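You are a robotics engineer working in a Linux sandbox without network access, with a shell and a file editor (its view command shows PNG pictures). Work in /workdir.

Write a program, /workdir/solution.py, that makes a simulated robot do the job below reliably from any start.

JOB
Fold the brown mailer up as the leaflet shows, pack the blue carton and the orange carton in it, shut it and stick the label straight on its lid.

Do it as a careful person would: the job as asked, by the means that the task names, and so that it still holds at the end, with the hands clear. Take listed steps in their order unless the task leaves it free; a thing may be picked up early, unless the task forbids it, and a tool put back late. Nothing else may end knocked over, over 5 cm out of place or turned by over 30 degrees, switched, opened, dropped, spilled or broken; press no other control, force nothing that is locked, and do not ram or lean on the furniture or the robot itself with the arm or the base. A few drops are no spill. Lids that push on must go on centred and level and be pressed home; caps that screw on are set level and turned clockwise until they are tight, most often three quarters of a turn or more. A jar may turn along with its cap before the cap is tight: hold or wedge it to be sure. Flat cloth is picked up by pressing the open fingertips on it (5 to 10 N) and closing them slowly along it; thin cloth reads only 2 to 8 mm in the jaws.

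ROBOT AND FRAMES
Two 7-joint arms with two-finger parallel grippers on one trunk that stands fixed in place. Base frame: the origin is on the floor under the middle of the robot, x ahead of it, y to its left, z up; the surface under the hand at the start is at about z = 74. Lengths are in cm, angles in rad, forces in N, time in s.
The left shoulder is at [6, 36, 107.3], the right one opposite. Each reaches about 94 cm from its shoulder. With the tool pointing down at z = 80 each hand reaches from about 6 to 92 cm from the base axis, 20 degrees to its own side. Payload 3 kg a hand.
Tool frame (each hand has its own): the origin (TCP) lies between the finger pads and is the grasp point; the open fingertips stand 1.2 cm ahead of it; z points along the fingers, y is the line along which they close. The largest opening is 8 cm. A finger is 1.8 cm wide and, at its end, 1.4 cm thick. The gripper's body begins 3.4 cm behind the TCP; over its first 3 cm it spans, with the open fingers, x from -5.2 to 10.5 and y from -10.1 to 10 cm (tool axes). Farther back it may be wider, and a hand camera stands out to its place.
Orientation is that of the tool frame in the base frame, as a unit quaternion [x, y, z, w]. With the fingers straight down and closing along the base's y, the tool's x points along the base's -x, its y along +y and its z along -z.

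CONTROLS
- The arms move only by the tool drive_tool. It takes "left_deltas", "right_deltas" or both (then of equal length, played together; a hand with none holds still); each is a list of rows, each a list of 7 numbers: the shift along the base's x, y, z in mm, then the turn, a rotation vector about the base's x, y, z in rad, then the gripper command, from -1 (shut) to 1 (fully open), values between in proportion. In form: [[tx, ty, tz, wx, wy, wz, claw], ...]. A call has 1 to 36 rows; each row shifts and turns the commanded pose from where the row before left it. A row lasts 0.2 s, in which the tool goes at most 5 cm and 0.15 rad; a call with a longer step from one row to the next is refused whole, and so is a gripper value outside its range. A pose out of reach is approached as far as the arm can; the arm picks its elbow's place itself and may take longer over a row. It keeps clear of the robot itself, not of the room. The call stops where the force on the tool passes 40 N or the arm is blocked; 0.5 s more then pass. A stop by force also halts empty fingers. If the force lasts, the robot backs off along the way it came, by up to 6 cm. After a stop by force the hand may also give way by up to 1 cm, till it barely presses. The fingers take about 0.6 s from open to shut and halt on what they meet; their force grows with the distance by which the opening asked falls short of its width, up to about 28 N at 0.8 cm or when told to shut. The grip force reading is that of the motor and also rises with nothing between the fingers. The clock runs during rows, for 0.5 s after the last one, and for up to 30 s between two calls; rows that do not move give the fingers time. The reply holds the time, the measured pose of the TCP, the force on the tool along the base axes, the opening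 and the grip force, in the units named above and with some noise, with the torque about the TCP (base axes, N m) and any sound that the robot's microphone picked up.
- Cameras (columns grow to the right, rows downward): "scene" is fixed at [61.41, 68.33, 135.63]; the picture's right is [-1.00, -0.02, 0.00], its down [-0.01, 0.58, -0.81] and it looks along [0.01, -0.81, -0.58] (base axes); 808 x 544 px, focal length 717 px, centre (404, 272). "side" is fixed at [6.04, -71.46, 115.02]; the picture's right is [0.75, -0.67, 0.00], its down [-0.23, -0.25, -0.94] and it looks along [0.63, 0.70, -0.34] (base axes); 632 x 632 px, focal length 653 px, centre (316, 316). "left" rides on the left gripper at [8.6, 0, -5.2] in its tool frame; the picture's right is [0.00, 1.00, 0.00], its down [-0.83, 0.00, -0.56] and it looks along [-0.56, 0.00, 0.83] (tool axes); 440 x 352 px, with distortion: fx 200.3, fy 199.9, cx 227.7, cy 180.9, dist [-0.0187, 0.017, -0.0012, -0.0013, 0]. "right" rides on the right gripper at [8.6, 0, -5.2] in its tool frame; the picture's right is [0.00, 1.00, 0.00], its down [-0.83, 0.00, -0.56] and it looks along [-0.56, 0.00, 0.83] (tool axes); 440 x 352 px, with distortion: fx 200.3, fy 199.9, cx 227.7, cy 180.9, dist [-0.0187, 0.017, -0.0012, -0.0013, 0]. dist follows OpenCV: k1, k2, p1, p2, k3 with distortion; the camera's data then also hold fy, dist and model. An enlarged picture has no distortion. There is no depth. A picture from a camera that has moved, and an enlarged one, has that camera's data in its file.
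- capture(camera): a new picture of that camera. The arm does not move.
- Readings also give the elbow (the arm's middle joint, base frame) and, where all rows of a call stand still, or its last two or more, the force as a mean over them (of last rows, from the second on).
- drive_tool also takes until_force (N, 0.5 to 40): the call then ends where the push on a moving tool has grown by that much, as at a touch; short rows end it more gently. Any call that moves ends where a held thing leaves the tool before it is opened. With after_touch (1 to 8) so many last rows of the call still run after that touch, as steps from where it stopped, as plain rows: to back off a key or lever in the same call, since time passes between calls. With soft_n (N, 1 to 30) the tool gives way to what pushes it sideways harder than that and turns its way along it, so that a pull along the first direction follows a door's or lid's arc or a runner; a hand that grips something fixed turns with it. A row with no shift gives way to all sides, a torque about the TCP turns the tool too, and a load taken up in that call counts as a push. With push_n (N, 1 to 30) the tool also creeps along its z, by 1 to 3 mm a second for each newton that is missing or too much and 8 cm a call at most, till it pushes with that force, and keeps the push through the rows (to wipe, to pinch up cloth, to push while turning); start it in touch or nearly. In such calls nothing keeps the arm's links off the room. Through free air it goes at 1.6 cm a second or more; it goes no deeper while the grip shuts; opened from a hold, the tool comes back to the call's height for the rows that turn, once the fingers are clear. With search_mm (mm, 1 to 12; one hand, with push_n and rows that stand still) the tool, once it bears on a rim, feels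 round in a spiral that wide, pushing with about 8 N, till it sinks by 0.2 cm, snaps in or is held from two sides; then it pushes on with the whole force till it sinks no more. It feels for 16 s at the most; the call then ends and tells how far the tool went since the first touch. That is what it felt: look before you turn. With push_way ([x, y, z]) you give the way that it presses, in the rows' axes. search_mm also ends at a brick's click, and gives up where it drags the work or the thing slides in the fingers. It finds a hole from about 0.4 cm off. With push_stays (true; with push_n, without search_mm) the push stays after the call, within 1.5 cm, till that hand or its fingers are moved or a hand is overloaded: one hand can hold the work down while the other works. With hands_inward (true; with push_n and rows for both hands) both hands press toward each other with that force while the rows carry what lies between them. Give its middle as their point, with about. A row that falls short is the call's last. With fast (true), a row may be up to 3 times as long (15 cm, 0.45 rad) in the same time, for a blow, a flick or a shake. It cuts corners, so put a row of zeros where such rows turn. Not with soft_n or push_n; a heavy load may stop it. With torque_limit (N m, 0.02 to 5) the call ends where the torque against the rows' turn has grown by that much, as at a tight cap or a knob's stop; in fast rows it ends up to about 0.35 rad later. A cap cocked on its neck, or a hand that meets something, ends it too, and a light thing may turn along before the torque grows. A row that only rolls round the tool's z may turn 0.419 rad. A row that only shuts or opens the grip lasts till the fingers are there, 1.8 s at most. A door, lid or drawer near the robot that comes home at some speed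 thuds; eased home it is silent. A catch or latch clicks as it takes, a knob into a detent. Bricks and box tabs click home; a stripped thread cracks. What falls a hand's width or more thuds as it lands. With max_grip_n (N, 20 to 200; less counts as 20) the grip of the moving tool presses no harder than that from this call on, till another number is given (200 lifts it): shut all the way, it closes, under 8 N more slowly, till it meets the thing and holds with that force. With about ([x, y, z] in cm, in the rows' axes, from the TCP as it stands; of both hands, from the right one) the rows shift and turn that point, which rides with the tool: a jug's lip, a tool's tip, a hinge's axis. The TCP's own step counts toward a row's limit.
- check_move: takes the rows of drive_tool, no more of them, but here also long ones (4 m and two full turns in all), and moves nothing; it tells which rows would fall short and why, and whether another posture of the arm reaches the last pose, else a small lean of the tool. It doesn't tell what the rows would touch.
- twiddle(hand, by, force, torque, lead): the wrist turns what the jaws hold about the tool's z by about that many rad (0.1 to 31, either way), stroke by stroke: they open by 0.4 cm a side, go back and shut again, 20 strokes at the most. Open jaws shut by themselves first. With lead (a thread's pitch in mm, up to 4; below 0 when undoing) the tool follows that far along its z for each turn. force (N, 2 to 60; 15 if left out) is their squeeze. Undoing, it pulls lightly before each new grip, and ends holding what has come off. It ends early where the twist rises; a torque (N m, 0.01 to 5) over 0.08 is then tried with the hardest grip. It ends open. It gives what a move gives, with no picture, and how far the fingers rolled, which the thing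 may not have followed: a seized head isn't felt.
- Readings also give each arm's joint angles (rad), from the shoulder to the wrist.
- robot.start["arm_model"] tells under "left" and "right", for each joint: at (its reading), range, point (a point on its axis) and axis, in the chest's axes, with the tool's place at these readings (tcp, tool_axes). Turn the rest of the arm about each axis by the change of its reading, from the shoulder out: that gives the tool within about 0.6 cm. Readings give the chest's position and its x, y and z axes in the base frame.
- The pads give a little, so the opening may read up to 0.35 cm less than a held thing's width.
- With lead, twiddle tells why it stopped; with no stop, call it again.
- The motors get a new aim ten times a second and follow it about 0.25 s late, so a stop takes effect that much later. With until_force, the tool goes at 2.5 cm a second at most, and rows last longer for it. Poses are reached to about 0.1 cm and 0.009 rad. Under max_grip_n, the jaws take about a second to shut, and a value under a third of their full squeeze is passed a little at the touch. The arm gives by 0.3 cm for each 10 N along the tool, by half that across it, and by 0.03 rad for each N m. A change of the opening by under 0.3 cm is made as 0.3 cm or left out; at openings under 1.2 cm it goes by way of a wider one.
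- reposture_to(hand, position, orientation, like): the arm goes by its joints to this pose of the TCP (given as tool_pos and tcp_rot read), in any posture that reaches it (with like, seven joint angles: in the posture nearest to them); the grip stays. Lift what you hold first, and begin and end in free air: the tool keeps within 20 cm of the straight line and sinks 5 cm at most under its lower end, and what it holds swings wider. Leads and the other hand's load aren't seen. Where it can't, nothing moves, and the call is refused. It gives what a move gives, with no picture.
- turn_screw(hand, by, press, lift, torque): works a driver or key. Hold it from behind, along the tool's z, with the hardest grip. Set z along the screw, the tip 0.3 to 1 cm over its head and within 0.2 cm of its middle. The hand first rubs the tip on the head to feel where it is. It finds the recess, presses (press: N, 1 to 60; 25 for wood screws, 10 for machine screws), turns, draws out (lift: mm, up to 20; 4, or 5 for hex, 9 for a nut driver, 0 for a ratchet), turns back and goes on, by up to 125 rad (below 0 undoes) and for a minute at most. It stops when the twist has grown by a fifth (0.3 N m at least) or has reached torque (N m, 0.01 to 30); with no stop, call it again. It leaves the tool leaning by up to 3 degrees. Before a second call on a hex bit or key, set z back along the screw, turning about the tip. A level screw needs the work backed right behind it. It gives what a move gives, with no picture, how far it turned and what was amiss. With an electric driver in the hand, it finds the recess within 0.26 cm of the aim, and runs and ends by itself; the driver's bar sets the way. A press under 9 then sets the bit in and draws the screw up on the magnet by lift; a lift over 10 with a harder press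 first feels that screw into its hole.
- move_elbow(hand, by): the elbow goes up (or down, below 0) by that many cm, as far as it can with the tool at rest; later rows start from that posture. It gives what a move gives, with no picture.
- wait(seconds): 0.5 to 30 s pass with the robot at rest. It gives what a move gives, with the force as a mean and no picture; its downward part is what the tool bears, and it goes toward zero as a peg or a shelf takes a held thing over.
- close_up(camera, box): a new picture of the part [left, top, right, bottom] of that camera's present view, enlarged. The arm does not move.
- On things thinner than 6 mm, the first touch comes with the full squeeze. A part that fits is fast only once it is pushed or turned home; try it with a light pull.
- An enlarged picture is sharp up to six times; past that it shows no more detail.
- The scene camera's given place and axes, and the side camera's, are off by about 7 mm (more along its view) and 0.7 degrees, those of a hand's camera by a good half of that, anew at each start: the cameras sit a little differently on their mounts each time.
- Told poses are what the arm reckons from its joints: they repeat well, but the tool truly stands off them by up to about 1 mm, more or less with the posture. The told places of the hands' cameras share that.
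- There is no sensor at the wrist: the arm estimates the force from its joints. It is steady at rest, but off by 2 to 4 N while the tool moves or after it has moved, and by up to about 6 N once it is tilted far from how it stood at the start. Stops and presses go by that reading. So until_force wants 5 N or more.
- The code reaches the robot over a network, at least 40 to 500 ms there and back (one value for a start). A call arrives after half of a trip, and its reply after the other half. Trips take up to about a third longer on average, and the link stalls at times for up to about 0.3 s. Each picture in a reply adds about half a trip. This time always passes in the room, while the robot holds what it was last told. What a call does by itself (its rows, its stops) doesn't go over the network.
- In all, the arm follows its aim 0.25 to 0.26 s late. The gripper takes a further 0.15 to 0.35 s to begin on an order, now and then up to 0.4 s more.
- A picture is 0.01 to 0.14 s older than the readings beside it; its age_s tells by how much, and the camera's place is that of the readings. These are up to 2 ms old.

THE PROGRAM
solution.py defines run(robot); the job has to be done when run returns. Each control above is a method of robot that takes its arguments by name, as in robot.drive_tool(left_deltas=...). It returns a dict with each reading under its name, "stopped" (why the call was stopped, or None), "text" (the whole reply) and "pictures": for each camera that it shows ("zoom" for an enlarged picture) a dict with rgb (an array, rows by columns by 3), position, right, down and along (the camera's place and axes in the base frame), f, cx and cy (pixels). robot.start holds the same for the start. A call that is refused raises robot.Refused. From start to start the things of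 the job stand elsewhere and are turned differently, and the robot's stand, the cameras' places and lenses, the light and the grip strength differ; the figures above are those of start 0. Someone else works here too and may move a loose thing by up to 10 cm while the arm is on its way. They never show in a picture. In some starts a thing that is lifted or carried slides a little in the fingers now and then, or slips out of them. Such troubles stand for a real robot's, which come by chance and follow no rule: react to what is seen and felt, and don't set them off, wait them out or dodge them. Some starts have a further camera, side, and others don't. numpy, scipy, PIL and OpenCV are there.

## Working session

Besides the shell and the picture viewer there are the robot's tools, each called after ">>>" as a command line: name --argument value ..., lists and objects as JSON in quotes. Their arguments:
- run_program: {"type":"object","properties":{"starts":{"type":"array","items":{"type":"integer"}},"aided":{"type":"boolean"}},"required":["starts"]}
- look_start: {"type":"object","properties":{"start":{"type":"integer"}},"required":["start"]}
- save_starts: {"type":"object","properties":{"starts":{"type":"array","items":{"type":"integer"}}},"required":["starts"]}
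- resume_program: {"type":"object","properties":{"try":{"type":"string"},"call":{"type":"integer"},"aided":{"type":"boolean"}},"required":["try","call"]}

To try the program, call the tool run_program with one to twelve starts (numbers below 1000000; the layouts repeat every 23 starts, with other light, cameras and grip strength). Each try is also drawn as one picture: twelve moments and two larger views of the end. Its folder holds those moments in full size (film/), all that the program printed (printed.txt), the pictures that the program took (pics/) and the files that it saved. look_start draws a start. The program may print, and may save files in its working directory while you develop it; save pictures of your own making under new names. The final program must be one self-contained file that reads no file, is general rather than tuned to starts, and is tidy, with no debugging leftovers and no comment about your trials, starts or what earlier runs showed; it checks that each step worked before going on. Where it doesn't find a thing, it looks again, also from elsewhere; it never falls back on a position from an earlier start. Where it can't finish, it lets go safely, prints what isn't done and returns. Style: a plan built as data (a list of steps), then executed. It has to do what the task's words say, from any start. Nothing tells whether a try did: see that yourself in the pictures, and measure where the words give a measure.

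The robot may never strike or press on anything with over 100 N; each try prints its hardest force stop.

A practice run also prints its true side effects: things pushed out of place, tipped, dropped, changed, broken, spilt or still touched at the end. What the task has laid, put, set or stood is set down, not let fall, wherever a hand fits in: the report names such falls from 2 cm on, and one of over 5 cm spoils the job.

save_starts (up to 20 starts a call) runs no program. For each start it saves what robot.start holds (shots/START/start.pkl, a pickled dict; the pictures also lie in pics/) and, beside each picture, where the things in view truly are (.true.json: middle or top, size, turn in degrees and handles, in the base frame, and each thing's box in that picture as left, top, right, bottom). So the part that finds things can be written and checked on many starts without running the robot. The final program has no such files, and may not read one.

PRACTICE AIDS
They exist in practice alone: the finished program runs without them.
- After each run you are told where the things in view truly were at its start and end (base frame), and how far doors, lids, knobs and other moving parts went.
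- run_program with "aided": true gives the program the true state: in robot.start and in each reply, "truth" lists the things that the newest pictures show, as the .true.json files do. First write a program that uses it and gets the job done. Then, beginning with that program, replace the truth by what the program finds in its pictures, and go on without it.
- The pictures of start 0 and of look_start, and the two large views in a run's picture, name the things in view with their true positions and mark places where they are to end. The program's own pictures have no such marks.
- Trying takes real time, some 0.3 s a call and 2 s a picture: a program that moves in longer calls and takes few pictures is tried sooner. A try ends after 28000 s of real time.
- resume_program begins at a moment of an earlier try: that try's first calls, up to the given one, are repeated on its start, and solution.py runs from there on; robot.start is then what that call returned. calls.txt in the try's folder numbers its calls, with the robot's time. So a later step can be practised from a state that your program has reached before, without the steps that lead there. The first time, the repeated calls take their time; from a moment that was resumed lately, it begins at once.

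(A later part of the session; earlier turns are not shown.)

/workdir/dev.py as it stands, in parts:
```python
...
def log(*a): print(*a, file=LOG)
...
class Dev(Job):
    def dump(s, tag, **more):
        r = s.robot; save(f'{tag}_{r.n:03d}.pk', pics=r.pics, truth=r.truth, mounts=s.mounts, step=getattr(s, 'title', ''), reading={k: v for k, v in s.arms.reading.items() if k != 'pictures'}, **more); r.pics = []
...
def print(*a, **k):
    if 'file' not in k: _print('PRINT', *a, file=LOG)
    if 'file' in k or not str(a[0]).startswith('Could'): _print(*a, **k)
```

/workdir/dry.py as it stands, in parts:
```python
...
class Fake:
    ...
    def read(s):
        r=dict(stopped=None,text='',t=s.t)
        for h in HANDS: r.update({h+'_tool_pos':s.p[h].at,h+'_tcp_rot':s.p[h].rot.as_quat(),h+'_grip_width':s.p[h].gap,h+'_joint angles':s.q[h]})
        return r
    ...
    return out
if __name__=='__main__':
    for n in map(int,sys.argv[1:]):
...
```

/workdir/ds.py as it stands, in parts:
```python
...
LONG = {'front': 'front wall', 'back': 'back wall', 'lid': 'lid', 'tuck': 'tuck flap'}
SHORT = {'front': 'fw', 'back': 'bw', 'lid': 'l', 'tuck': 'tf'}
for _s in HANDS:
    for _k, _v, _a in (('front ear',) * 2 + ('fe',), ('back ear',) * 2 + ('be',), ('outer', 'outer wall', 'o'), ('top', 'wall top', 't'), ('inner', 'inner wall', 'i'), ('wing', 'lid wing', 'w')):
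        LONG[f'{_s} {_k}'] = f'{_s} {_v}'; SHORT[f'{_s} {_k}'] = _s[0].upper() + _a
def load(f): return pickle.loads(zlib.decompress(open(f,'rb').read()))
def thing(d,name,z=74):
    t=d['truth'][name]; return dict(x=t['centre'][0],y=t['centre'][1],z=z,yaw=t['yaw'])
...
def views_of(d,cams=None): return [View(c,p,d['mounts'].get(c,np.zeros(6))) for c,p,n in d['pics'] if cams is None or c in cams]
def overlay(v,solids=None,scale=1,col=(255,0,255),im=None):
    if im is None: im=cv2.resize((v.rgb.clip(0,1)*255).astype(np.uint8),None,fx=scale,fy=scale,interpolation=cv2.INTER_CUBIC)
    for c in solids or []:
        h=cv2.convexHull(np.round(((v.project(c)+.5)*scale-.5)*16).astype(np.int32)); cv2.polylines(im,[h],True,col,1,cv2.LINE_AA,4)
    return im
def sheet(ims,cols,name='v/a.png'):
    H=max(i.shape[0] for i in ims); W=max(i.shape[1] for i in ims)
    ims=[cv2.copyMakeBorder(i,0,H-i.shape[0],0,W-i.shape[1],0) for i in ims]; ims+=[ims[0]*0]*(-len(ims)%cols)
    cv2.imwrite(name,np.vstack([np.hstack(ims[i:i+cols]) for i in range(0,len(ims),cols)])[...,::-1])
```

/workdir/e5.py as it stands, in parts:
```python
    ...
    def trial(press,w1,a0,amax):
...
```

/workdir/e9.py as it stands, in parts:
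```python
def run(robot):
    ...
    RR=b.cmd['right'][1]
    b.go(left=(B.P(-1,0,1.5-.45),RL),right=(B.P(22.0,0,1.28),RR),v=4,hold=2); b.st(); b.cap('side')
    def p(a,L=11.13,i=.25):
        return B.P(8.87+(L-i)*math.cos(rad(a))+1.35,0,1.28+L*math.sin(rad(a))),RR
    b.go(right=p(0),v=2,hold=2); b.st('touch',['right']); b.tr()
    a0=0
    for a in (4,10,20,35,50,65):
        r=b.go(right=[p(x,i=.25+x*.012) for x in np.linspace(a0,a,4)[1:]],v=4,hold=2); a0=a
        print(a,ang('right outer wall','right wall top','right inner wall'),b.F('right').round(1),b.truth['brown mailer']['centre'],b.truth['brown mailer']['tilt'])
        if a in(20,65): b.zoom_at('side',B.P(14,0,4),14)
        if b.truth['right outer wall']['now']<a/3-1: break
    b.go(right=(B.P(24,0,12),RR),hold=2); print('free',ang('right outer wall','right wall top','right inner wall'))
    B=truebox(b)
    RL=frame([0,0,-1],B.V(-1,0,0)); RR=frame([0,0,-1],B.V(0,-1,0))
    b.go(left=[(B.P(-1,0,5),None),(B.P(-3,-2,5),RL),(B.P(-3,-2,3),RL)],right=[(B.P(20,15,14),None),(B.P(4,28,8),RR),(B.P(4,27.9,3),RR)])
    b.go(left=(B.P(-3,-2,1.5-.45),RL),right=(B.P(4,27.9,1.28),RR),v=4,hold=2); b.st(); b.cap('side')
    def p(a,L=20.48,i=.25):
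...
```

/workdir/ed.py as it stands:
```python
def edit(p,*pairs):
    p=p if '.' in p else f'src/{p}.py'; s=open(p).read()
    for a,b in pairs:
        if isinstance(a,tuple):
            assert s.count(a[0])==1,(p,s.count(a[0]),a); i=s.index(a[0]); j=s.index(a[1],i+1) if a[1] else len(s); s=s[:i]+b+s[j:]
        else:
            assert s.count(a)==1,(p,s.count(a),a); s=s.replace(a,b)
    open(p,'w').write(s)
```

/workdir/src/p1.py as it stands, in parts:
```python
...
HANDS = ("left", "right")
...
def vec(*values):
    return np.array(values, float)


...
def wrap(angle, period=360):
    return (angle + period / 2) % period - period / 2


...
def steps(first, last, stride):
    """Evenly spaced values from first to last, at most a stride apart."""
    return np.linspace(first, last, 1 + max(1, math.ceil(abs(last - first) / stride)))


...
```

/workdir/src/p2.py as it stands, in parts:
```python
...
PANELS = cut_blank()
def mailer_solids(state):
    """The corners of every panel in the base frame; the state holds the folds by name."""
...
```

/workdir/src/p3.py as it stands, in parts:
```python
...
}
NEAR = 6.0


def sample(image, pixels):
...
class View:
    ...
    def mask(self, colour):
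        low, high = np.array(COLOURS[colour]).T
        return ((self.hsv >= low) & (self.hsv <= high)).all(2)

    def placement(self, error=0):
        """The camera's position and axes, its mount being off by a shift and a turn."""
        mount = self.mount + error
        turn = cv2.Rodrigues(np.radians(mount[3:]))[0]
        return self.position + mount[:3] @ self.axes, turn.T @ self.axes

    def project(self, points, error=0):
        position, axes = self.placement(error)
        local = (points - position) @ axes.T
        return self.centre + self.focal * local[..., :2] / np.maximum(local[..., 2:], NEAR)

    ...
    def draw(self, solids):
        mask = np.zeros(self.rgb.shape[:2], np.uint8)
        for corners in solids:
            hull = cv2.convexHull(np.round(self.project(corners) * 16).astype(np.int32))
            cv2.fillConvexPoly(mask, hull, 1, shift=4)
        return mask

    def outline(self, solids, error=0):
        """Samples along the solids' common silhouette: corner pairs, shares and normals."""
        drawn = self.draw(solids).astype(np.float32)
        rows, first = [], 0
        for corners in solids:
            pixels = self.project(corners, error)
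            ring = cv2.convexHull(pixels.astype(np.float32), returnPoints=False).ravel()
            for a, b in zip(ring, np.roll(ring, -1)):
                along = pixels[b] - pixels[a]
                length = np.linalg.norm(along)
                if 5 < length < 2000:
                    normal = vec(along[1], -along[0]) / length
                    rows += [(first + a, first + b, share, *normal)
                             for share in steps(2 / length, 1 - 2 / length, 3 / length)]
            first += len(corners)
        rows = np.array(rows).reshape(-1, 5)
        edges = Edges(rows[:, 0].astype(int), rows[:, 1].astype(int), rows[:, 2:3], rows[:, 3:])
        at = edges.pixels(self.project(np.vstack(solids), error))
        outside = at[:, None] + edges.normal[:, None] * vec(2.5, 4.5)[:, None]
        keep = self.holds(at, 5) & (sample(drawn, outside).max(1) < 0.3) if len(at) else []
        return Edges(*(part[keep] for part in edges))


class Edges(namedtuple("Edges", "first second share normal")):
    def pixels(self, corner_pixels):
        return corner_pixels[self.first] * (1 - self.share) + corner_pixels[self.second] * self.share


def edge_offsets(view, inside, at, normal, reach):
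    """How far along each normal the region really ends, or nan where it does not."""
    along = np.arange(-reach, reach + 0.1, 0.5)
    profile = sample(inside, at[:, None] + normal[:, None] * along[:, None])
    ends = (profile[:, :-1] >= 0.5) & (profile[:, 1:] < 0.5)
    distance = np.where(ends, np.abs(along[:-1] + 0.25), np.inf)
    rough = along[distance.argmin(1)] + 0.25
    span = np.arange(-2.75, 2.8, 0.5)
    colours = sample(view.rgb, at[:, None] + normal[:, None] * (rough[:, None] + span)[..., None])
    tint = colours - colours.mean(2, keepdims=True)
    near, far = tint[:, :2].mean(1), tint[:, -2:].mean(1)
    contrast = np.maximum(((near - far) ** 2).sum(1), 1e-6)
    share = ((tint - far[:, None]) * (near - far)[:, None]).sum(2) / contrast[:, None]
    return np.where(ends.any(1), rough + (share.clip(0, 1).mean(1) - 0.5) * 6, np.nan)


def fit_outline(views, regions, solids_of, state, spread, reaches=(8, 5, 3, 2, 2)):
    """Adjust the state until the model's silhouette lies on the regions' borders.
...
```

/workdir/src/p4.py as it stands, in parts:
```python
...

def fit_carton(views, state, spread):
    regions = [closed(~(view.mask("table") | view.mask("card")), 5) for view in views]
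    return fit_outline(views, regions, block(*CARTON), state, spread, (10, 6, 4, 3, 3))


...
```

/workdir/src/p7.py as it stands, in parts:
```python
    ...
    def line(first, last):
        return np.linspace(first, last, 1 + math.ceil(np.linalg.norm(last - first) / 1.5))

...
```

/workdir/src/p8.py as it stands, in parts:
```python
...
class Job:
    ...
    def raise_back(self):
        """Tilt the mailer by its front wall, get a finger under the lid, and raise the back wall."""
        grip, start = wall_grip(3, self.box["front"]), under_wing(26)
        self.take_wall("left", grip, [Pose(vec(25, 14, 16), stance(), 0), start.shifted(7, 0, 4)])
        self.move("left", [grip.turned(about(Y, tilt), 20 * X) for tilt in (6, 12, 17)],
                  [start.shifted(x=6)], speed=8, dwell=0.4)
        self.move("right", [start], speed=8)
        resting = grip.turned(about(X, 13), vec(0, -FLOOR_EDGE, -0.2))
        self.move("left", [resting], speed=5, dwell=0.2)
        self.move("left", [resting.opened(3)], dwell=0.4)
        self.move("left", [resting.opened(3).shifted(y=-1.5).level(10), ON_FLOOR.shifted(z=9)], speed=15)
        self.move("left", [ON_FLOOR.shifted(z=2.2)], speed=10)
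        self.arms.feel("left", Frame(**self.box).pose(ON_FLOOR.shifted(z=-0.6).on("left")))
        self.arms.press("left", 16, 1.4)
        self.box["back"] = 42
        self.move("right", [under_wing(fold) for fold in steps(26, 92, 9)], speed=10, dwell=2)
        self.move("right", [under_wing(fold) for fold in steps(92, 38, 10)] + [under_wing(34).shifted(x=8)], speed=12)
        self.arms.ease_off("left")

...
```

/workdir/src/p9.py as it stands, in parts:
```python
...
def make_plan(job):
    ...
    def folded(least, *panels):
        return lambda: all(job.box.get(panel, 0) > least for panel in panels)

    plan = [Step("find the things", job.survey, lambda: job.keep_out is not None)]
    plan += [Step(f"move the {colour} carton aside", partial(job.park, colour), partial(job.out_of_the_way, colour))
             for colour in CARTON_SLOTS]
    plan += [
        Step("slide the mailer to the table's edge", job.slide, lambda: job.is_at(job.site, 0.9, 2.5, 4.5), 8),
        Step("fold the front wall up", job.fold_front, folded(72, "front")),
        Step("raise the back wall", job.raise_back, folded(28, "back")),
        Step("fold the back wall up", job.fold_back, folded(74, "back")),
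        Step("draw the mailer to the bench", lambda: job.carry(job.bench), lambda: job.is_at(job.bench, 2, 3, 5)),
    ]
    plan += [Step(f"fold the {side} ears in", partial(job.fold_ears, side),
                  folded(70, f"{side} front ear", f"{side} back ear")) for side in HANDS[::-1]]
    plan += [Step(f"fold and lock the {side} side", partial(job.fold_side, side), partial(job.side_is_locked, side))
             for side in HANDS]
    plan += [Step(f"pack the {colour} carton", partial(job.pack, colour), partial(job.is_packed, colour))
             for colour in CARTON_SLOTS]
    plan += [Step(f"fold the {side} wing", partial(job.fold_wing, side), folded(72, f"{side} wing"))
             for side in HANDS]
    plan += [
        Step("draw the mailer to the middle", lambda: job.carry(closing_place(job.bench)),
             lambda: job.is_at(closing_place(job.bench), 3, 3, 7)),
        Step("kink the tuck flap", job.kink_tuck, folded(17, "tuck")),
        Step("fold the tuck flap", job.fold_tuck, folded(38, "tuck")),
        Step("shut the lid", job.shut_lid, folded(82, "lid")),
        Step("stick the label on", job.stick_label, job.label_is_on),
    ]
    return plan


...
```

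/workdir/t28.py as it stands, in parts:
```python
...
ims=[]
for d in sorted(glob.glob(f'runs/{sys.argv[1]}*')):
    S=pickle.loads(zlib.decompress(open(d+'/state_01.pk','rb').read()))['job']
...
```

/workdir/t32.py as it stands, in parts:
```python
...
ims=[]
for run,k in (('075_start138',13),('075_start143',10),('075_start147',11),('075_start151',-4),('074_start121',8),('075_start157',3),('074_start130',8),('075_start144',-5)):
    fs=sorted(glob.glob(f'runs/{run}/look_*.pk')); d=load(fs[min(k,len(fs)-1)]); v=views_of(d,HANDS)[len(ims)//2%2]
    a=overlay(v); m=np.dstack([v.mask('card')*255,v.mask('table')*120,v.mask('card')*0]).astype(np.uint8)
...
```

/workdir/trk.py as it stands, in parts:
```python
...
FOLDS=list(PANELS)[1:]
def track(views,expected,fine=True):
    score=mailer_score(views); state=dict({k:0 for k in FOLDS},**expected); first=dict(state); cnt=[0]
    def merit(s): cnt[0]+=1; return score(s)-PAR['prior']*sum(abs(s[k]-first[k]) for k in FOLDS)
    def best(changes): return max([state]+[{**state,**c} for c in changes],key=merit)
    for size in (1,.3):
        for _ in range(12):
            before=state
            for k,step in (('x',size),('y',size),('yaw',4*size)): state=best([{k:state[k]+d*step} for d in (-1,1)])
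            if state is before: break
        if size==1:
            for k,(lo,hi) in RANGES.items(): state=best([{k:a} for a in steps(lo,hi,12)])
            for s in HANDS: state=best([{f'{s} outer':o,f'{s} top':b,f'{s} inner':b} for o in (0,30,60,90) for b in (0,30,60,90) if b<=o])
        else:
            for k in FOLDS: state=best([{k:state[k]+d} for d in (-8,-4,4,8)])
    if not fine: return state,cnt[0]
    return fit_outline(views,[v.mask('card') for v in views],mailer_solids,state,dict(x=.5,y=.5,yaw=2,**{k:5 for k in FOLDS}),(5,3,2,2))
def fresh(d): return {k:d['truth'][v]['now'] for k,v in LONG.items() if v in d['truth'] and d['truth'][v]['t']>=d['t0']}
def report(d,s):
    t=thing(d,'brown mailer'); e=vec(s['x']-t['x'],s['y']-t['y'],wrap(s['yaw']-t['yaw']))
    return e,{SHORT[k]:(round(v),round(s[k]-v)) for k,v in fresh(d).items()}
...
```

```bash
cd /workdir; cat > t33.py <<'E'
from trk import *
ims=[]
for f in sys.argv[1:]:
    d=load(glob.glob(f'runs/{f}*.pk')[0]); t={**d['expected'],**thing(d,'brown mailer'),**fresh(d)}; S=mailer_solids(t)
    for v in views_of(d,HANDS):
        e=v.outline(S); at=e.pixels(v.project(np.vstack(S))); off=edge_offsets(v,v.mask('card').astype(np.float32),at,e.normal,4)
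        K=5; im=overlay(v,None,K); im=(255*(im/255)**.7).astype(np.uint8)
        for p,n,o in zip(at,e.normal,off):
            a=tuple(((p+.5)*K-.5).round().astype(int)); cv2.circle(im,a,1,(255,255,0),-1)
            if np.isfinite(o): cv2.line(im,a,tuple(((p+.5+n*o*3)*K-.5).round().astype(int)),(255,0,255) if o>0 else (255,0,0),1)
        lo=((at.min(0)-8)*K).astype(int).clip(0); hi=((at.max(0)+8)*K).astype(int); ims.append(im[lo[1]:hi[1],lo[0]:hi[0]])
sheet(ims,4)
E
python3 t33.py 075_start138/look_275 075_start138/look_305
```

```text
(no output)
```

View /workdir/v/a.png

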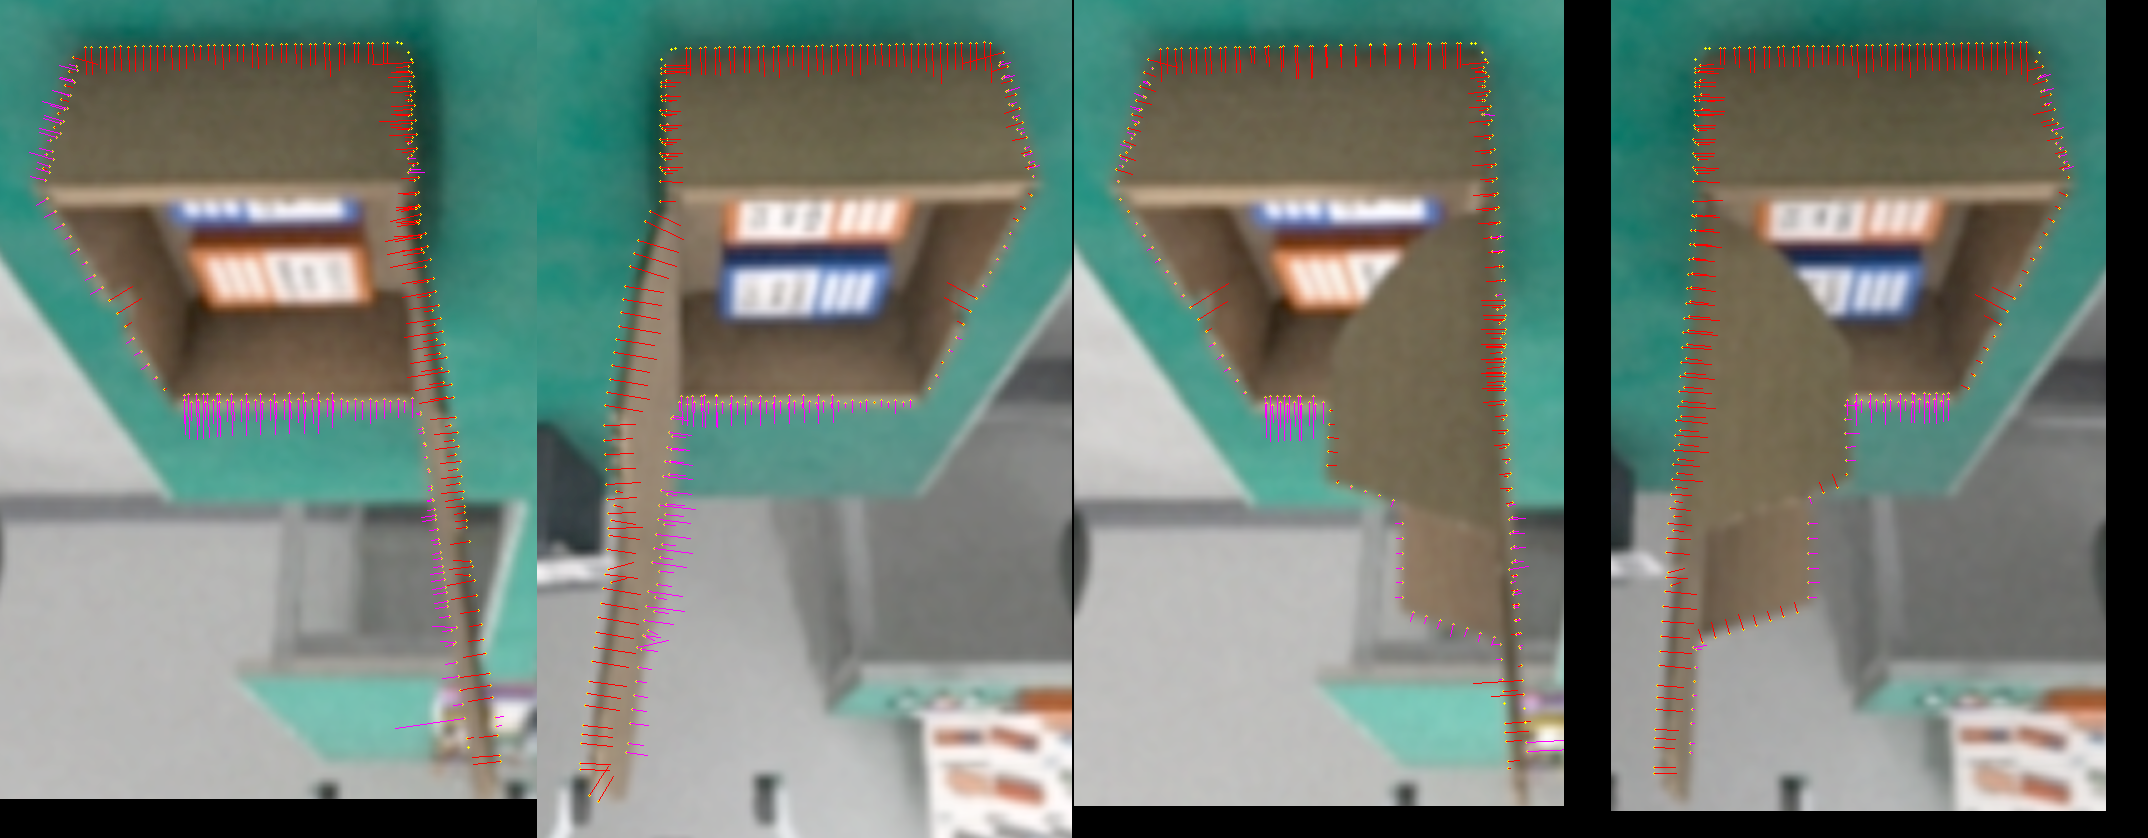

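```bash
cd /workdir; cat > t34.py <<'E'
from trk import *
def items(run,pat):
    out=[]
    for f in sorted(glob.glob(f'runs/{run}/{pat}*.pk')):
        d=load(f)
        if d['truth']['brown mailer']['t']<d.get('t0',0) or d['truth']['brown mailer'].get('tilt'): continue
        d.setdefault('t0',0); t={**d.get('expected',{}),**thing(d,'brown mailer'),**fresh(d)}
        out+=[(v,mailer_solids(t),v.mask('card').astype(np.float32),d['step']) for v in views_of(d,HANDS)]
    return out
def solve(I,cam,m):
    for reach in (5,3,2):
        A=[];b=[]
        for v,S,reg,_ in I:
            if v.camera!=cam: continue
            v.mount=m; e=v.outline(S)
            if not len(e.first): continue
            at=np.array([e.pixels(v.project(np.vstack(S),n)) for n in [0,*np.eye(6)*.01]])
            o=edge_offsets(v,reg,at[0],e.normal,reach); ok=np.isfinite(o)
            A.append((((at[1:]-at[0])*e.normal).sum(2).T/.01)[ok]); b.append(o[ok])
        A=np.vstack(A); b=np.concatenate(b); c=np.zeros(6)
        for _ in range(4):
            w=1/(1+((b-A@c)/(reach/3))**2)**2; c=np.linalg.solve(A.T*w@A+np.eye(6)*6,A.T*w@b-6*m)
        m=m+c
    return m,np.median(np.abs(b-A@c)),np.median(b-A@c)
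for run in ('075_start138','075_start143','075_start147','074_start121'):
    S,L,C=items(run,'survey'),items(run,'look'),items(run,'conf'); d=load(glob.glob(f'runs/{run}/survey*')[0])
    for cam in HANDS:
        m=d['mounts'][cam]; print(run,cam,'calib',m)
        for n,I in (('survey',S),('looks',L),('confs',C),('all',S+L+C)):
            r=solve(I,cam,m); print('     ',n.ljust(7),r[0],round(r[1],2),round(r[2],2))
E
python3 t34.py
```

```text
075_start138 left calib [ 0.31 -0.07 -0.1   0.04  0.04 -0.  ]
      survey  [ 0.37 -0.47  0.06 -0.24  0.03 -0.21] 0.29 -0.16
      looks   [ 0.49 -0.31 -0.12 -0.11 -0.12  0.07] 0.44 -0.03
      confs   [ 0.41 -0.07  0.03  0.05  0.02  0.1 ] 0.55 -0.15
      all     [ 0.44 -0.11  0.01  0.08 -0.05  0.05] 0.51 -0.16
075_start138 right calib [-0.34 -0.38 -0.07 -0.13 -0.28 -0.06]
      survey  [-0.73 -0.65 -0.45 -0.4  -0.11  0.07] 0.22 -0.1
      looks   [-0.46 -0.71 -0.6  -0.33 -0.33  0.07] 0.46 -0.02
      confs   [-0.41 -0.53 -0.41 -0.28 -0.36  0.05] 0.53 -0.13
      all     [-0.39 -0.62 -0.49 -0.3  -0.42  0.08] 0.49 -0.15
075_start143 left calib [-0.19 -0.3  -0.08 -0.22 -0.34 -0.14]
      survey  [-0.18 -0.4  -0.06 -0.36 -0.39 -0.31] 0.31 -0.15
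      looks   [-0.33 -0.57 -0.36 -0.39 -0.34 -0.01] 0.37 -0.02
      confs   [-0.46 -0.36 -0.15 -0.36 -0.2  -0.16] 0.5 0.0
      all     [-0.46 -0.41 -0.25 -0.29 -0.15 -0.23] 0.48 -0.06
075_start143 right calib [-0.42 -0.1   0.09 -0.17  0.13  0.09]
      survey  [-0.62 -0.15  0.11 -0.24  0.19  0.41] 0.25 -0.05
      looks   [-0.39 -0.33 -0.01 -0.24  0.03  0.01] 0.35 -0.01
      confs   [-0.4  -0.11  0.33 -0.16  0.01  0.38] 0.52 -0.09
      all     [-0.49 -0.11  0.13 -0.01  0.15  0.11] 0.48 -0.17
075_start147 left calib [ 0.16 -0.5  -0.48 -0.25 -0.06  0.05]
      survey  [ 0.05 -0.66 -0.52 -0.33 -0.06  0.12] 0.27 -0.19
      looks   [ 0.15 -0.23 -1.01  0.06 -0.09 -0.1 ] 0.38 -0.0
      confs   [ 0.25 -0.18 -0.81 -0.02 -0.18  0.22] 0.49 -0.13
      all     [ 0.22 -0.15 -0.84  0.11 -0.18  0.11] 0.49 -0.16
075_start147 right calib [-0.14 -0.32 -0.41 -0.33 -0.42 -0.11]
      survey  [-0.12 -0.42 -0.45 -0.49 -0.3  -0.58] 0.19 -0.07
      looks   [-0.13 -0.6  -0.45 -0.61 -0.27 -0.38] 0.36 -0.01
      confs   [ 0.02 -0.42 -0.28 -0.42 -0.43 -0.2 ] 0.52 -0.04
      all     [-0.03 -0.45 -0.36 -0.44 -0.42 -0.31] 0.46 -0.14
074_start121 left calib [-0.07 -0.34 -0.81 -0.13 -0.1  -0.04]
      survey  [-0.08 -0.47 -0.84 -0.19 -0.15  0.07] 0.2 -0.14
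      looks   [-0.13 -0.26 -1.05  0.02 -0.13  0.1 ] 0.36 -0.05
      confs   [-0.16 -0.06 -0.96  0.23 -0.01  0.04] 0.46 -0.07
      all     [-0.15 -0.22 -1.05  0.08 -0.09  0.07] 0.42 -0.1
074_start121 right calib [ 0.22 -0.32 -0.76 -0.2   0.39  0.33]
      survey  [ 0.48 -0.26 -0.86 -0.11  0.32  0.3 ] 0.22 -0.1
      looks   [ 0.38 -0.39 -0.96 -0.23  0.36  0.34] 0.36 -0.04
      confs   [ 0.36 -0.38 -0.72 -0.33  0.35  0.4 ] 0.48 -0.19
      all     [ 0.31 -0.36 -0.86 -0.21  0.46  0.35] 0.4 -0.12
```

```bash
cd /workdir; cat > t35.py <<'E'
exec(open('t34.py').read().split('def solve')[0])
def solve(I,cam,m,sig):
    for reach in (5,3,2):
        A=[];b=[]
        for v,S,reg,_ in I:
            if v.camera!=cam: continue
            f0=v.__dict__.setdefault('f0',v.focal); v.mount=m[:6]; v.focal=f0*(1+m[6]/100); S=[s+Z*m[7] for s in S]; e=v.outline(S)
            if not len(e.first): continue
            P=np.vstack(S); at=[e.pixels(v.project(P,n)) for n in [0,*np.eye(6)*.01]]
            at.append((at[0]-v.centre)*1.0001+v.centre); at.append(e.pixels(v.project(P+Z*.01))); at.append(at[0]+e.normal*.01); at=np.array(at)
            o=edge_offsets(v,reg,at[0],e.normal,reach)-m[8]; ok=np.isfinite(o)
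            A.append((((at[1:]-at[0])*e.normal).sum(2).T/.01)[ok]); b.append(o[ok])
        A=np.vstack(A); b=np.concatenate(b); c=np.zeros(9)
        for _ in range(4):
            w=.1/(1+((b-A@c)/(reach/3))**2)**2; c=np.linalg.solve(A.T*w@A+np.diag(sig**-2.),A.T*w@b-m/sig**2)
        m=m+c
    return m,np.median(np.abs(b-A@c))
for run in [r[5:] for r in sorted(glob.glob('runs/07[45]*'))]:
    I=items(run,'survey')+items(run,'look')+items(run,'conf'); d=load(glob.glob(f'runs/{run}/survey*')[0])
    if len(I)<30: continue
    print(run,d['truth']['brown mailer']['centre'][2],d['truth']['brown mailer'].get('size'),len(I))
    for cam in HANDS:
        m=d['mounts'][cam]; r=solve(I,cam,np.r_[m,0,0,0],vec(*[1]*6,2,1,1)); print('    ',m,r[0],round(r[1],2))
E
python3 t35.py
```

```text
074_start115 74.1 [17.6, 10.8, 0.3] 70
     [ 0.22 -0.39  0.02  0.04 -0.01 -0.18] [ 0.3  -0.18  0.13  0.2  -0.19 -0.06 -0.37  0.17 -0.38] 0.35
     [-0.18 -0.24 -0.12 -0.35  0.18  0.16] [-0.05 -0.21 -0.33 -0.34  0.16  0.22  0.51  0.15 -0.39] 0.39
074_start120 74.1 [17.6, 10.8, 0.3] 43
     [-0.13 -0.14 -0.49 -0.36 -0.17 -0.2 ] [-0.17  0.52 -1.22 -0.29 -0.17  0.08  0.16  0.68 -0.27] 0.34
     [-0.17  0.42 -0.78 -0.27 -0.07  0.02] [-0.13  0.8  -1.07 -0.18 -0.32  0.29 -0.56  0.42 -0.41] 0.28
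074_start121 74.1 [17.6, 10.8, 0.3] 50
     [-0.07 -0.34 -0.81 -0.13 -0.1  -0.04] [-0.13 -0.01 -1.22  0.11 -0.12  0.11  0.53  0.24 -0.36] 0.31
     [ 0.22 -0.32 -0.76 -0.2   0.39  0.33] [ 0.34 -0.26 -0.76 -0.08  0.42  0.37  0.01  0.01 -0.33] 0.36
074_start124 74.1 [17.6, 10.8, 0.3] 35
     [-0.16 -0.25  0.14 -0.31  0.05 -0.08] [-0.37 -0.13 -0.06 -0.1   0.25 -0.16  0.56 -0.04 -0.47] 0.3
     [-0.02 -0.13  0.05  0.11 -0.32  0.21] [-0.1   0.18 -0.01  0.27 -0.16  0.   -0.2   0.28 -0.18] 0.31
074_start130 74.1 [17.6, 10.8, 0.3] 44
     [-0.17 -0.09  0.25  0.19 -0.01 -0.18] [-0.16 -0.04  0.4   0.19  0.   -0.16 -0.13  0.19 -0.54] 0.34
     [ 0.19 -0.62 -1.14  0.14  0.29 -0.15] [ 0.46 -0.22 -1.45  0.54  0.11 -0.04 -0.5   0.29 -0.52] 0.28
074_start132 74.1 [17.6, 10.8, 0.3] 65
     [-0.01 -0.02 -0.26 -0.34 -0.17 -0.38] [ 0.11  0.04 -0.13 -0.33 -0.41 -0.36  0.05  0.11 -0.44] 0.33
     [-0.11 -0.35  0.33 -0.18  0.23 -0.03] [-0.21 -0.3   0.3  -0.17  0.34 -0.21  0.07  0.13 -0.31] 0.35
074_start133 74.1 [17.6, 10.8, 0.3] 74
     [-0.2  -0.3  -0.72 -0.04 -0.34  0.01] [-0.43 -0.07 -0.81  0.07 -0.32  0.19 -0.04  0.25 -0.37] 0.37
     [-0.41 -0.48 -0.78 -0.14  0.28 -0.02] [-0.45 -0.35 -1.02  0.24  0.36 -0.07  0.12 -0.01 -0.46] 0.37
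075_start138 74.1 [17.6, 10.8, 0.3] 65
     [ 0.31 -0.07 -0.1   0.04  0.04 -0.  ] [ 0.43 -0.07  0.16  0.21 -0.08  0.01 -0.15 -0.01 -0.45] 0.41
     [-0.34 -0.38 -0.07 -0.13 -0.28 -0.06] [-0.43 -0.33 -0.62 -0.17 -0.36  0.04  0.03  0.3  -0.4 ] 0.4
075_start143 74.1 [17.6, 10.8, 0.3] 86
     [-0.19 -0.3  -0.08 -0.22 -0.34 -0.14] [-0.44 -0.31 -0.04 -0.13 -0.19 -0.19 -0.69  0.03 -0.23] 0.46
     [-0.42 -0.1   0.09 -0.17  0.13  0.09] [-0.4   0.19 -0.13 -0.11  0.03  0.1  -0.02  0.52 -0.31] 0.39
075_start144 74.1 [17.6, 10.8, 0.3] 66
     [ 0.07 -0.35  0.61 -0.18 -0.05  0.04] [ 0.13 -0.38  0.69 -0.25 -0.21  0.39  0.03  0.1  -0.35] 0.38
     [-0.2   0.2  -0.1  -0.31 -0.02  0.09] [-0.16  0.59 -0.19  0.06  0.13 -0.26  0.1   0.23 -0.32] 0.37
075_start147 74.1 [17.6, 10.8, 0.3] 81
     [ 0.16 -0.5  -0.48 -0.25 -0.06  0.05] [ 0.19 -0.13 -0.71  0.26 -0.14  0.08 -0.18 -0.08 -0.32] 0.4
     [-0.14 -0.32 -0.41 -0.33 -0.42 -0.11] [ 0.01 -0.35 -0.27 -0.42 -0.48 -0.29 -0.48  0.15 -0.27] 0.38
075_start151 74.1 [17.6, 10.8, 0.3] 73
     [ 0.43 -0.09 -0.14 -0.5   0.01 -0.23] [ 0.49  0.33 -0.32 -0.18 -0.03  0.07 -0.04  0.   -0.47] 0.38
     [-0.45 -0.25 -0.55 -0.45  0.09 -0.09] [-0.41 -0.18 -0.54 -0.28  0.08  0.15 -0.15  0.16 -0.46] 0.38
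075_start153 74.1 [17.6, 10.8, 0.3] 40
     [ 0.04  0.14 -0.74 -0.26  0.01 -0.15] [ 0.05  0.19 -0.67 -0.28 -0.07 -0.15 -0.01  0.12 -0.37] 0.29
     [-0.09 -0.32  0.23 -0.03 -0.07 -0.34] [-0.14 -0.21  0.64 -0.07  0.01 -0.61 -0.67  0.25 -0.43] 0.3
075_start155 74.1 [17.6, 10.8, 0.3] 37
     [ 0.42 -0.11 -0.44 -0.19  0.42  0.09] [ 0.53  0.02 -0.38 -0.02  0.21  0.12  0.43 -0.04 -0.64] 0.28
     [-0.19 -0.09 -0.09 -0.33  0.11 -0.05] [-0.09  0.06 -0.14 -0.16  0.17 -0.11  0.37  0.07 -0.51] 0.28
```

```bash
cd /workdir; python3 - <<'E'
from ed import edit
edit('p3',("""    return np.where(ends.any(1), rough + (share.clip(0, 1).mean(1) - 0.5) * 6, np.nan)""",
"""    return np.where(ends.any(1), rough + (share.clip(0, 1).mean(1) - 0.5) * 6 + EDGE_FRINGE, np.nan)"""),
("NEAR = 6.0\n","NEAR = 6.0\nEDGE_FRINGE = 0.4  # pixels by which a blurred border seems to lie inside the true one\n"),
("""    def outline(self, solids, error=0):""",
'''    def render(self, panels):
        """For each pixel, which of these thin solids is the nearest there, counting from 1."""
        position, axes = self.placement()
        numbers, nearest = np.zeros(self.rgb.shape[:2], np.uint8), np.full(self.rgb.shape[:2], 999, np.float32)
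        for number, corners in enumerate(panels, 1):
            mask, local = self.draw([corners]), (corners - position) @ axes.T
            left, top, width, height = cv2.boundingRect(mask)
            pixels = np.argwhere(mask[top:top + height, left:left + width]) + [top, left]
            normal = local[len(local) // 2] - local[0]
            facing = (pixels[:, ::-1] - self.centre) / self.focal @ normal[:2] + normal[2]
            depth = np.clip(local.mean(0) @ normal / facing, local[:, 2].min(), local[:, 2].max())
            seen = depth < nearest[tuple(pixels.T)]
            numbers[tuple(pixels[seen].T)], nearest[tuple(pixels[seen].T)] = number, depth[seen]
        return numbers

    def outline(self, solids, error=0):'''))
edit('p4',("""def fit_carton(views, state, spread):""",
'''def likeness(views):
    """The function that scores a mailer's state: card where it has panels, each evenly lit."""
    layers = [(view, view.mask("card"), view.mask("table"), np.log(view.hsv[..., 2] + 0.02)) for view in views]

    def score(state):
        solids, total = mailer_solids(state), 0.0
        for view, card, table, brightness in layers:
            panels = view.render(solids)
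            drawn = panels > 0
            numbers, shades = panels[drawn & card], brightness[drawn & card]
            means = np.bincount(numbers, shades) / np.bincount(numbers).clip(1)
            total += (1.5 - (4 * (shades - means[numbers]) ** 2).clip(0, 0.7)).sum()
            total -= (drawn.sum() + (drawn & table).sum()) / 2
        return total

    return score


def search_mailer(views, expected, loose):
    """The state near the expected one that is most like the pictures; only the loose folds may differ."""
    score, state = likeness(views), expected

    def best(changes):
        return max([state] + [{**state, **change} for change in changes],
                   key=lambda trial: score(trial) - 0.3 * sum(abs(trial[name] - expected[name]) for name in loose))

    def shifts(xs, ys, yaws):
        return [dict(x=state["x"] + x, y=state["y"] + y, yaw=state["yaw"] + yaw) for x, y, yaw in product(xs, ys, yaws)]

    state = best(shifts(steps(-8, 8, 4), steps(-8, 8, 4), steps(-40, 40, 20)))
    for stride in (1.5, 0.8, 0.3):
        for _ in range(6):
            before, state = state, best([change for x, y, yaw in np.eye(3) * [stride, stride, 4 * stride]
                                         for change in shifts([x], [y], [yaw]) + shifts([-x], [-y], [-yaw])])
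            if state is before:
                break
        for side in HANDS:
            if stride > 1 and f"{side} outer" in loose:
                state = best({f"{side} outer": outer, f"{side} top": bend, f"{side} inner": bend}
                             for outer, bend in product((0, 30, 60, 90), repeat=2))
        for name in loose:
            angles = steps(-20, 100, 12) if stride > 0.5 else state[name] + steps(-8, 8, 4)
            state = best({name: angle} for angle in angles)
    return state


def mount_errors(views, hand_error):
    return {(view.camera, i): hand_error * (1 if view.camera in HANDS else 2) for view in views for i in range(6)}


def fit_mailer(views, state, loose):
    """The state refined on the mailer's outline, and the share of the outline that matches."""
    spread = dict(x=1, y=1, yaw=3, **dict.fromkeys(loose, 4)) | mount_errors(views, 0.1)
    fit, match = fit_outline(views, [view.mask("card") for view in views], mailer_solids, state, spread, (5, 3, 2, 2))
    return {name: fit[name] for name in state}, match


def fit_carton(views, state, spread):'''))
E
cat > trk.py <<'E'
from ds import *
from multiprocessing import Pool
cv2.setNumThreads(1)
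FOLDS=list(PANELS)[1:]
def fresh(d): return {k:d['truth'][v]['now'] for k,v in LONG.items() if v in d['truth'] and d['truth'][v]['t']>=d['t0']}
def recal(run,home=True):
    d=load(glob.glob(f'{run}/survey*')[0]); V=views_of(d); b=thing(d,'brown mailer')
    if home: V+=views_of(load(sorted(glob.glob(f'{run}/look*'))[0]),HANDS)
    for v in V: v.mount=np.zeros(6)
    fit,m=fit_outline(V,[v.mask('card') for v in V],mailer_solids,b,dict(x=2,y=2,yaw=4)|mount_errors(V,.4),(14,10,6,4,3,2,2))
    return {c:vec(*[fit[c,i] for i in range(6)]) for c in ('left','right','scene')}
TOUCH={'fold the front':['front','left front ear','right front ear'],'raise the back':['back','lid','right wing'],'fold the back':['left back ear','right back ear'],
 'fold and lock the left':['left outer','left top','left inner','left wing'],'fold and lock the right':['right outer','right top','right inner'],'fold the tuck':['tuck'],'kink':['tuck']}
def cases(run):
    """(data, expected, loose, truth) for each look"""
    touched=set(); out=[]; last={}
    for f in sorted(glob.glob(f'{run}/look_*.pk')):
        d=load(f); t={**last,**thing(d,'brown mailer'),**fresh(d)}; last=t
        for k,v in TOUCH.items():
            if d['step'].startswith(k): touched|=set(v)
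        locked=[s for s in HANDS if sum(t.get(f'{s} {k}',0) for k in ('outer','top','inner'))>262]
        fixed={f'{s} {k}' for s in locked for k in ('outer','top','inner','front ear','back ear')}|({'front','back'} if len(locked)==2 else set())
        loose=[k for k in FOLDS if k in touched and k not in fixed]
        e={k:d['expected'][k] for k in ('x','y','z','yaw')}|{k:d['expected'].get(k,0) for k in loose}|dict.fromkeys(fixed,90)
        out.append((f,d,e,loose,t))
    return out
def errs(d,s,loose):
    t=thing(d,'brown mailer'); e=vec(s['x']-t['x'],s['y']-t['y'],wrap(s['yaw']-t['yaw']))
    return e,{SHORT[k]:(round(v),round(s.get(k,0)-v)) for k,v in fresh(d).items() if k in loose}
def work(run):
    m=recal(run); C=cases(run); out=[]
    for i,(f,d,e,loose,t) in enumerate(C):
        d['mounts']=m; V=views_of(d,HANDS); t0=time.time()
        if MODE=='next' and i+1<len(C):
            if C[i+1][1]['step'].startswith(('slide','draw','fold and lock')): continue
            e,loose=C[i+1][2],C[i+1][3]
        if MODE=='prev' and i and not d['step'].startswith(('slide','draw')): e={**e,**{k:C[i-1][4].get(k,0) for k in loose}}
        c=search_mailer(V,e,loose) if loose else {**e,**thing(d,'brown mailer')}; s,mt=fit_mailer(V,c,loose)
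        out.append((f[9:-3].replace('start',''),d['step'],mt,*errs(d,s,loose),time.time()-t0,d['truth']['brown mailer'].get('tilt'),c,loose))
    return out
if __name__=='__main__':
    MODE=sys.argv[2] if len(sys.argv)>2 else ''
    R=[r for o in Pool(2).map(work,sorted(glob.glob(f'runs/{sys.argv[1]}'))) for r in o]; pickle.dump(R,open(f'v/trk{MODE}.pk','wb'))
    E=np.array([r[3] for r in R]); print(len(R),'rms',np.sqrt((E**2).mean(0)),'median',np.median(np.abs(E),0),'time',np.mean([r[5] for r in R]))
    by={}
    for r in R:
        for k,v in r[4].items(): by.setdefault(k,[]).append(v[1])
    print({k:(round(np.mean(v),1),round(np.std(v),1)) for k,v in by.items()})
    for f,st,m,e,k,t,tilt,*_ in R:
        bad={a:b for a,b in k.items() if abs(b[1])>(4 if a in('fw','bw','l','tf') else 11)}
        if bad or np.abs(e/[.3,.3,1.3]).max()>1 or m<.6: print(f,st[:22],f'm{m:.2f}',e,bad,tilt or '')
E
time python3 trk.py '075*'
```

```text
147 rms [0.12 0.14 0.61] median [0.05 0.05 0.23] time 0.9818270433516729
{'fw': (np.float64(-2.0), np.float64(15.2)), 'Lfe': (np.float64(1.8), np.float64(8.6)), 'Rfe': (np.float64(0.1), np.float64(8.5)), 'bw': (np.float64(0.3), np.float64(0.7)), 'l': (np.float64(-0.9), np.float64(1.4)), 'Rw': (np.float64(-2.4), np.float64(8.4)), 'Lbe': (np.float64(0.3), np.float64(6.8)), 'Rbe': (np.float64(-2.5), np.float64(9.2)), 'Lw': (np.float64(-6.8), np.float64(15.6)), 'tf': (np.float64(30.1), np.float64(34.3))}
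138/look_132 fold the back wall up m0.81 [-0.05 -0.05 -0.26] {'Rbe': (-18, 16)} 
138/look_210 fold and lock the left m0.71 [-0.07  0.13  0.46] {'Rbe': (88, -12)} 
138/look_305 fold the right wing m0.76 [-0.01 -0.03 -0.24] {'Rw': (84, 20)} 
138/look_317 fold the tuck flap m0.67 [-0.02  0.04  0.09] {'tf': (-12, 23), 'Lw': (85, -13), 'Rw': (84, -16)} 
138/look_329 fold the tuck flap m0.66 [-0.14 -0.02 -0.63] {'tf': (-5, 21)} 
138/look_341 fold the tuck flap m0.61 [-0.02 -0.02  0.53] {'tf': (-5, 113), 'Rw': (87, -39)} 
143/look_156 fold the front wall up m0.76 [-0.12  0.01  0.23] {'fw': (88, -79), 'Lfe': (-28, 55), 'Rfe': (-28, 48)} 
143/look_196 fold the back wall up m0.79 [-0.12 -0.05 -0.2 ] {'Rbe': (-18, 16)} 
143/look_355 fold the left wing m0.80 [-0.09 -0.05 -0.03] {'Lw': (83, -14)} 
143/look_394 fold the tuck flap m0.72 [-0.15  0.08 -0.12] {'tf': (-13, 21)} 
143/look_406 fold the tuck flap m0.66 [-0.19 -0.04  0.23] {'tf': (-6, 26)} 
143/look_418 fold the tuck flap m0.74 [-0.12 -0.06 -0.44] {'tf': (-7, 15)} 
144/look_208 fold and lock the left m0.40 [-0.76  0.05  4.17] {'fw': (88, 9), 'Lw': (1, -16), 'Rbe': (87, -23)} 
144/look_334 fold the tuck flap m0.62 [ 0.04 -0.06  0.26] {'tf': (11, 20)} 
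144/look_346 fold the tuck flap m0.76 [ 0.   -0.03  0.48] {'tf': (11, 5)} 
144/look_358 fold the tuck flap m0.66 [ 0.05 -0.01 -0.65] {'Lw': (85, -17), 'Rw': (84, -28)} 
147/look_189 fold the back wall up m0.74 [ 0.14 -0.06 -0.01] {'Rbe': (-21, 20)} 
147/look_266 fold and lock the left m0.67 [ 0.01  0.06 -0.43] {'Rbe': (83, -15)} 
147/look_361 fold the right wing m0.80 [ 0.14 -0.04  0.41] {'Rw': (83, -15)} 
147/look_373 draw the mailer to the m0.78 [0.11 0.04 0.09] {'Lw': (83, -15)} 
147/look_385 fold the tuck flap m0.70 [ 0.02 -0.01  0.19] {'tf': (-13, 25), 'Rw': (83, -15)} 
147/look_397 fold the tuck flap m0.66 [-0.03 -0.15  0.17] {'tf': (-6, 13), 'Lw': (87, -15)} 
147/look_409 fold the tuck flap m0.60 [-0.04 -0.06  0.32] {'tf': (-7, 115), 'Lw': (87, -103)} 
151/look_172 fold the back wall up m0.83 [-0.06  0.04  0.4 ] {'Lbe': (-14, 26)} 
151/look_250 fold and lock the left m0.79 [-0.03  0.19 -0.29] {'Rbe': (85, -13)} 
151/look_332 fold the left wing m0.77 [-0.04  0.16 -0.19] {'Lw': (83, -23)} 
151/look_347 fold the right wing m0.73 [ 0.02  0.08 -0.2 ] {'Lw': (83, -19)} 
151/look_362 fold the tuck flap m0.37 [-0.3   0.1  -2.17] {'l': (20, -8), 'tf': (0, 40), 'Rw': (82, -34)} 
151/look_386 fold the tuck flap m0.63 [-0.1   0.2  -0.46] {'tf': (1, 10)} 
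153/look_185 fold the back wall up m0.20 [ 0.3  -1.28  4.35] {'fw': (74, -14)} 
153/look_202 fold the back wall up m0.50 [-0.13  0.12 -0.08] {} 
153/look_219 fold the back wall up m0.44 [-0.63 -0.64  0.19] {'Rw': (7, -13)} 
real	1m17.703s
user	2m27.673s
sys	0m0.282s
```

```bash
cd /workdir; cat > t36.py <<'E'
from trk import *
ims=[]
for a in sys.argv[1:]:
    f=glob.glob(f'runs/07*_start{a}.pk')[0]; run=f.rsplit('/',1)[0]
    _,d,e,loose,t=[c for c in cases(run) if c[0]==f][0]; d['mounts']=recal(run); V=views_of(d,HANDS)
    c=search_mailer(V,e,loose); s,m=fit_mailer(V,c,loose); sc=likeness(V)
    print(a,'scores true/coarse/fine',round(sc(t)),round(sc(c)),round(sc(s)),{SHORT.get(k,k):(round(t.get(k,0)),round(e[k]),round(c[k]),round(s[k])) for k in ['x','y','yaw']+loose})
    for v in V:
        K=3; im=overlay(v,None,K); im=(255*(im/255)**.7).astype(np.uint8); overlay(v,mailer_solids(s),K,(255,0,255),im); overlay(v,mailer_solids(t),K,(255,255,0),im)
        at=v.project(np.vstack(mailer_solids(t)+mailer_solids(s))); lo=((at.min(0)-8)*K).astype(int).clip(0); hi=((at.max(0)+8)*K).astype(int); ims.append(im[lo[1]:hi[1],lo[0]:hi[0]])
sheet(ims,4)
E
python3 t36.py 138/look_317 143/look_156 144/look_208 151/look_332
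```

```text
138/look_317 scores true/coarse/fine 10314 9788 10075 {'x': (59, 57, 58, 59), 'y': (-8, -8, -8, -8), 'yaw': (-88, -88, -88, -88), 'l': (34, 2, 28, 31), 'tf': (-12, 48, 12, 11), 'Lw': (85, 85, 72, 72), 'Rw': (84, 84, 68, 68)}
143/look_156 scores true/coarse/fine 29277 29040 29049 {'x': (52, 51, 51, 51), 'y': (-24, -24, -24, -24), 'yaw': (-93, -92, -93, -93), 'fw': (88, 85, 8, 9), 'Lfe': (-28, 0, 28, 27), 'Rfe': (-28, 0, 20, 20)}
144/look_208 scores true/coarse/fine 12137 11050 11240 {'x': (59, 59, 58, 58), 'y': (-8, -8, -8, -8), 'yaw': (-89, -89, -84, -85), 'fw': (88, 86, 100, 97), 'bw': (88, 74, 88, 87), 'l': (1, 0, -4, 1), 'Lw': (1, 0, -20, -15), 'Rfe': (87, 87, 80, 80), 'Rbe': (87, 87, 64, 64), 'Rw': (4, 5, 12, 12)}
151/look_332 scores true/coarse/fine 6570 6546 6775 {'x': (59, 59, 59, 59), 'y': (-12, -12, -12, -12), 'yaw': (-89, -89, -89, -89), 'l': (-2, -7, 0, -3), 'Lw': (83, 85, 60, 60), 'Rw': (-2, -2, 0, -1)}
```

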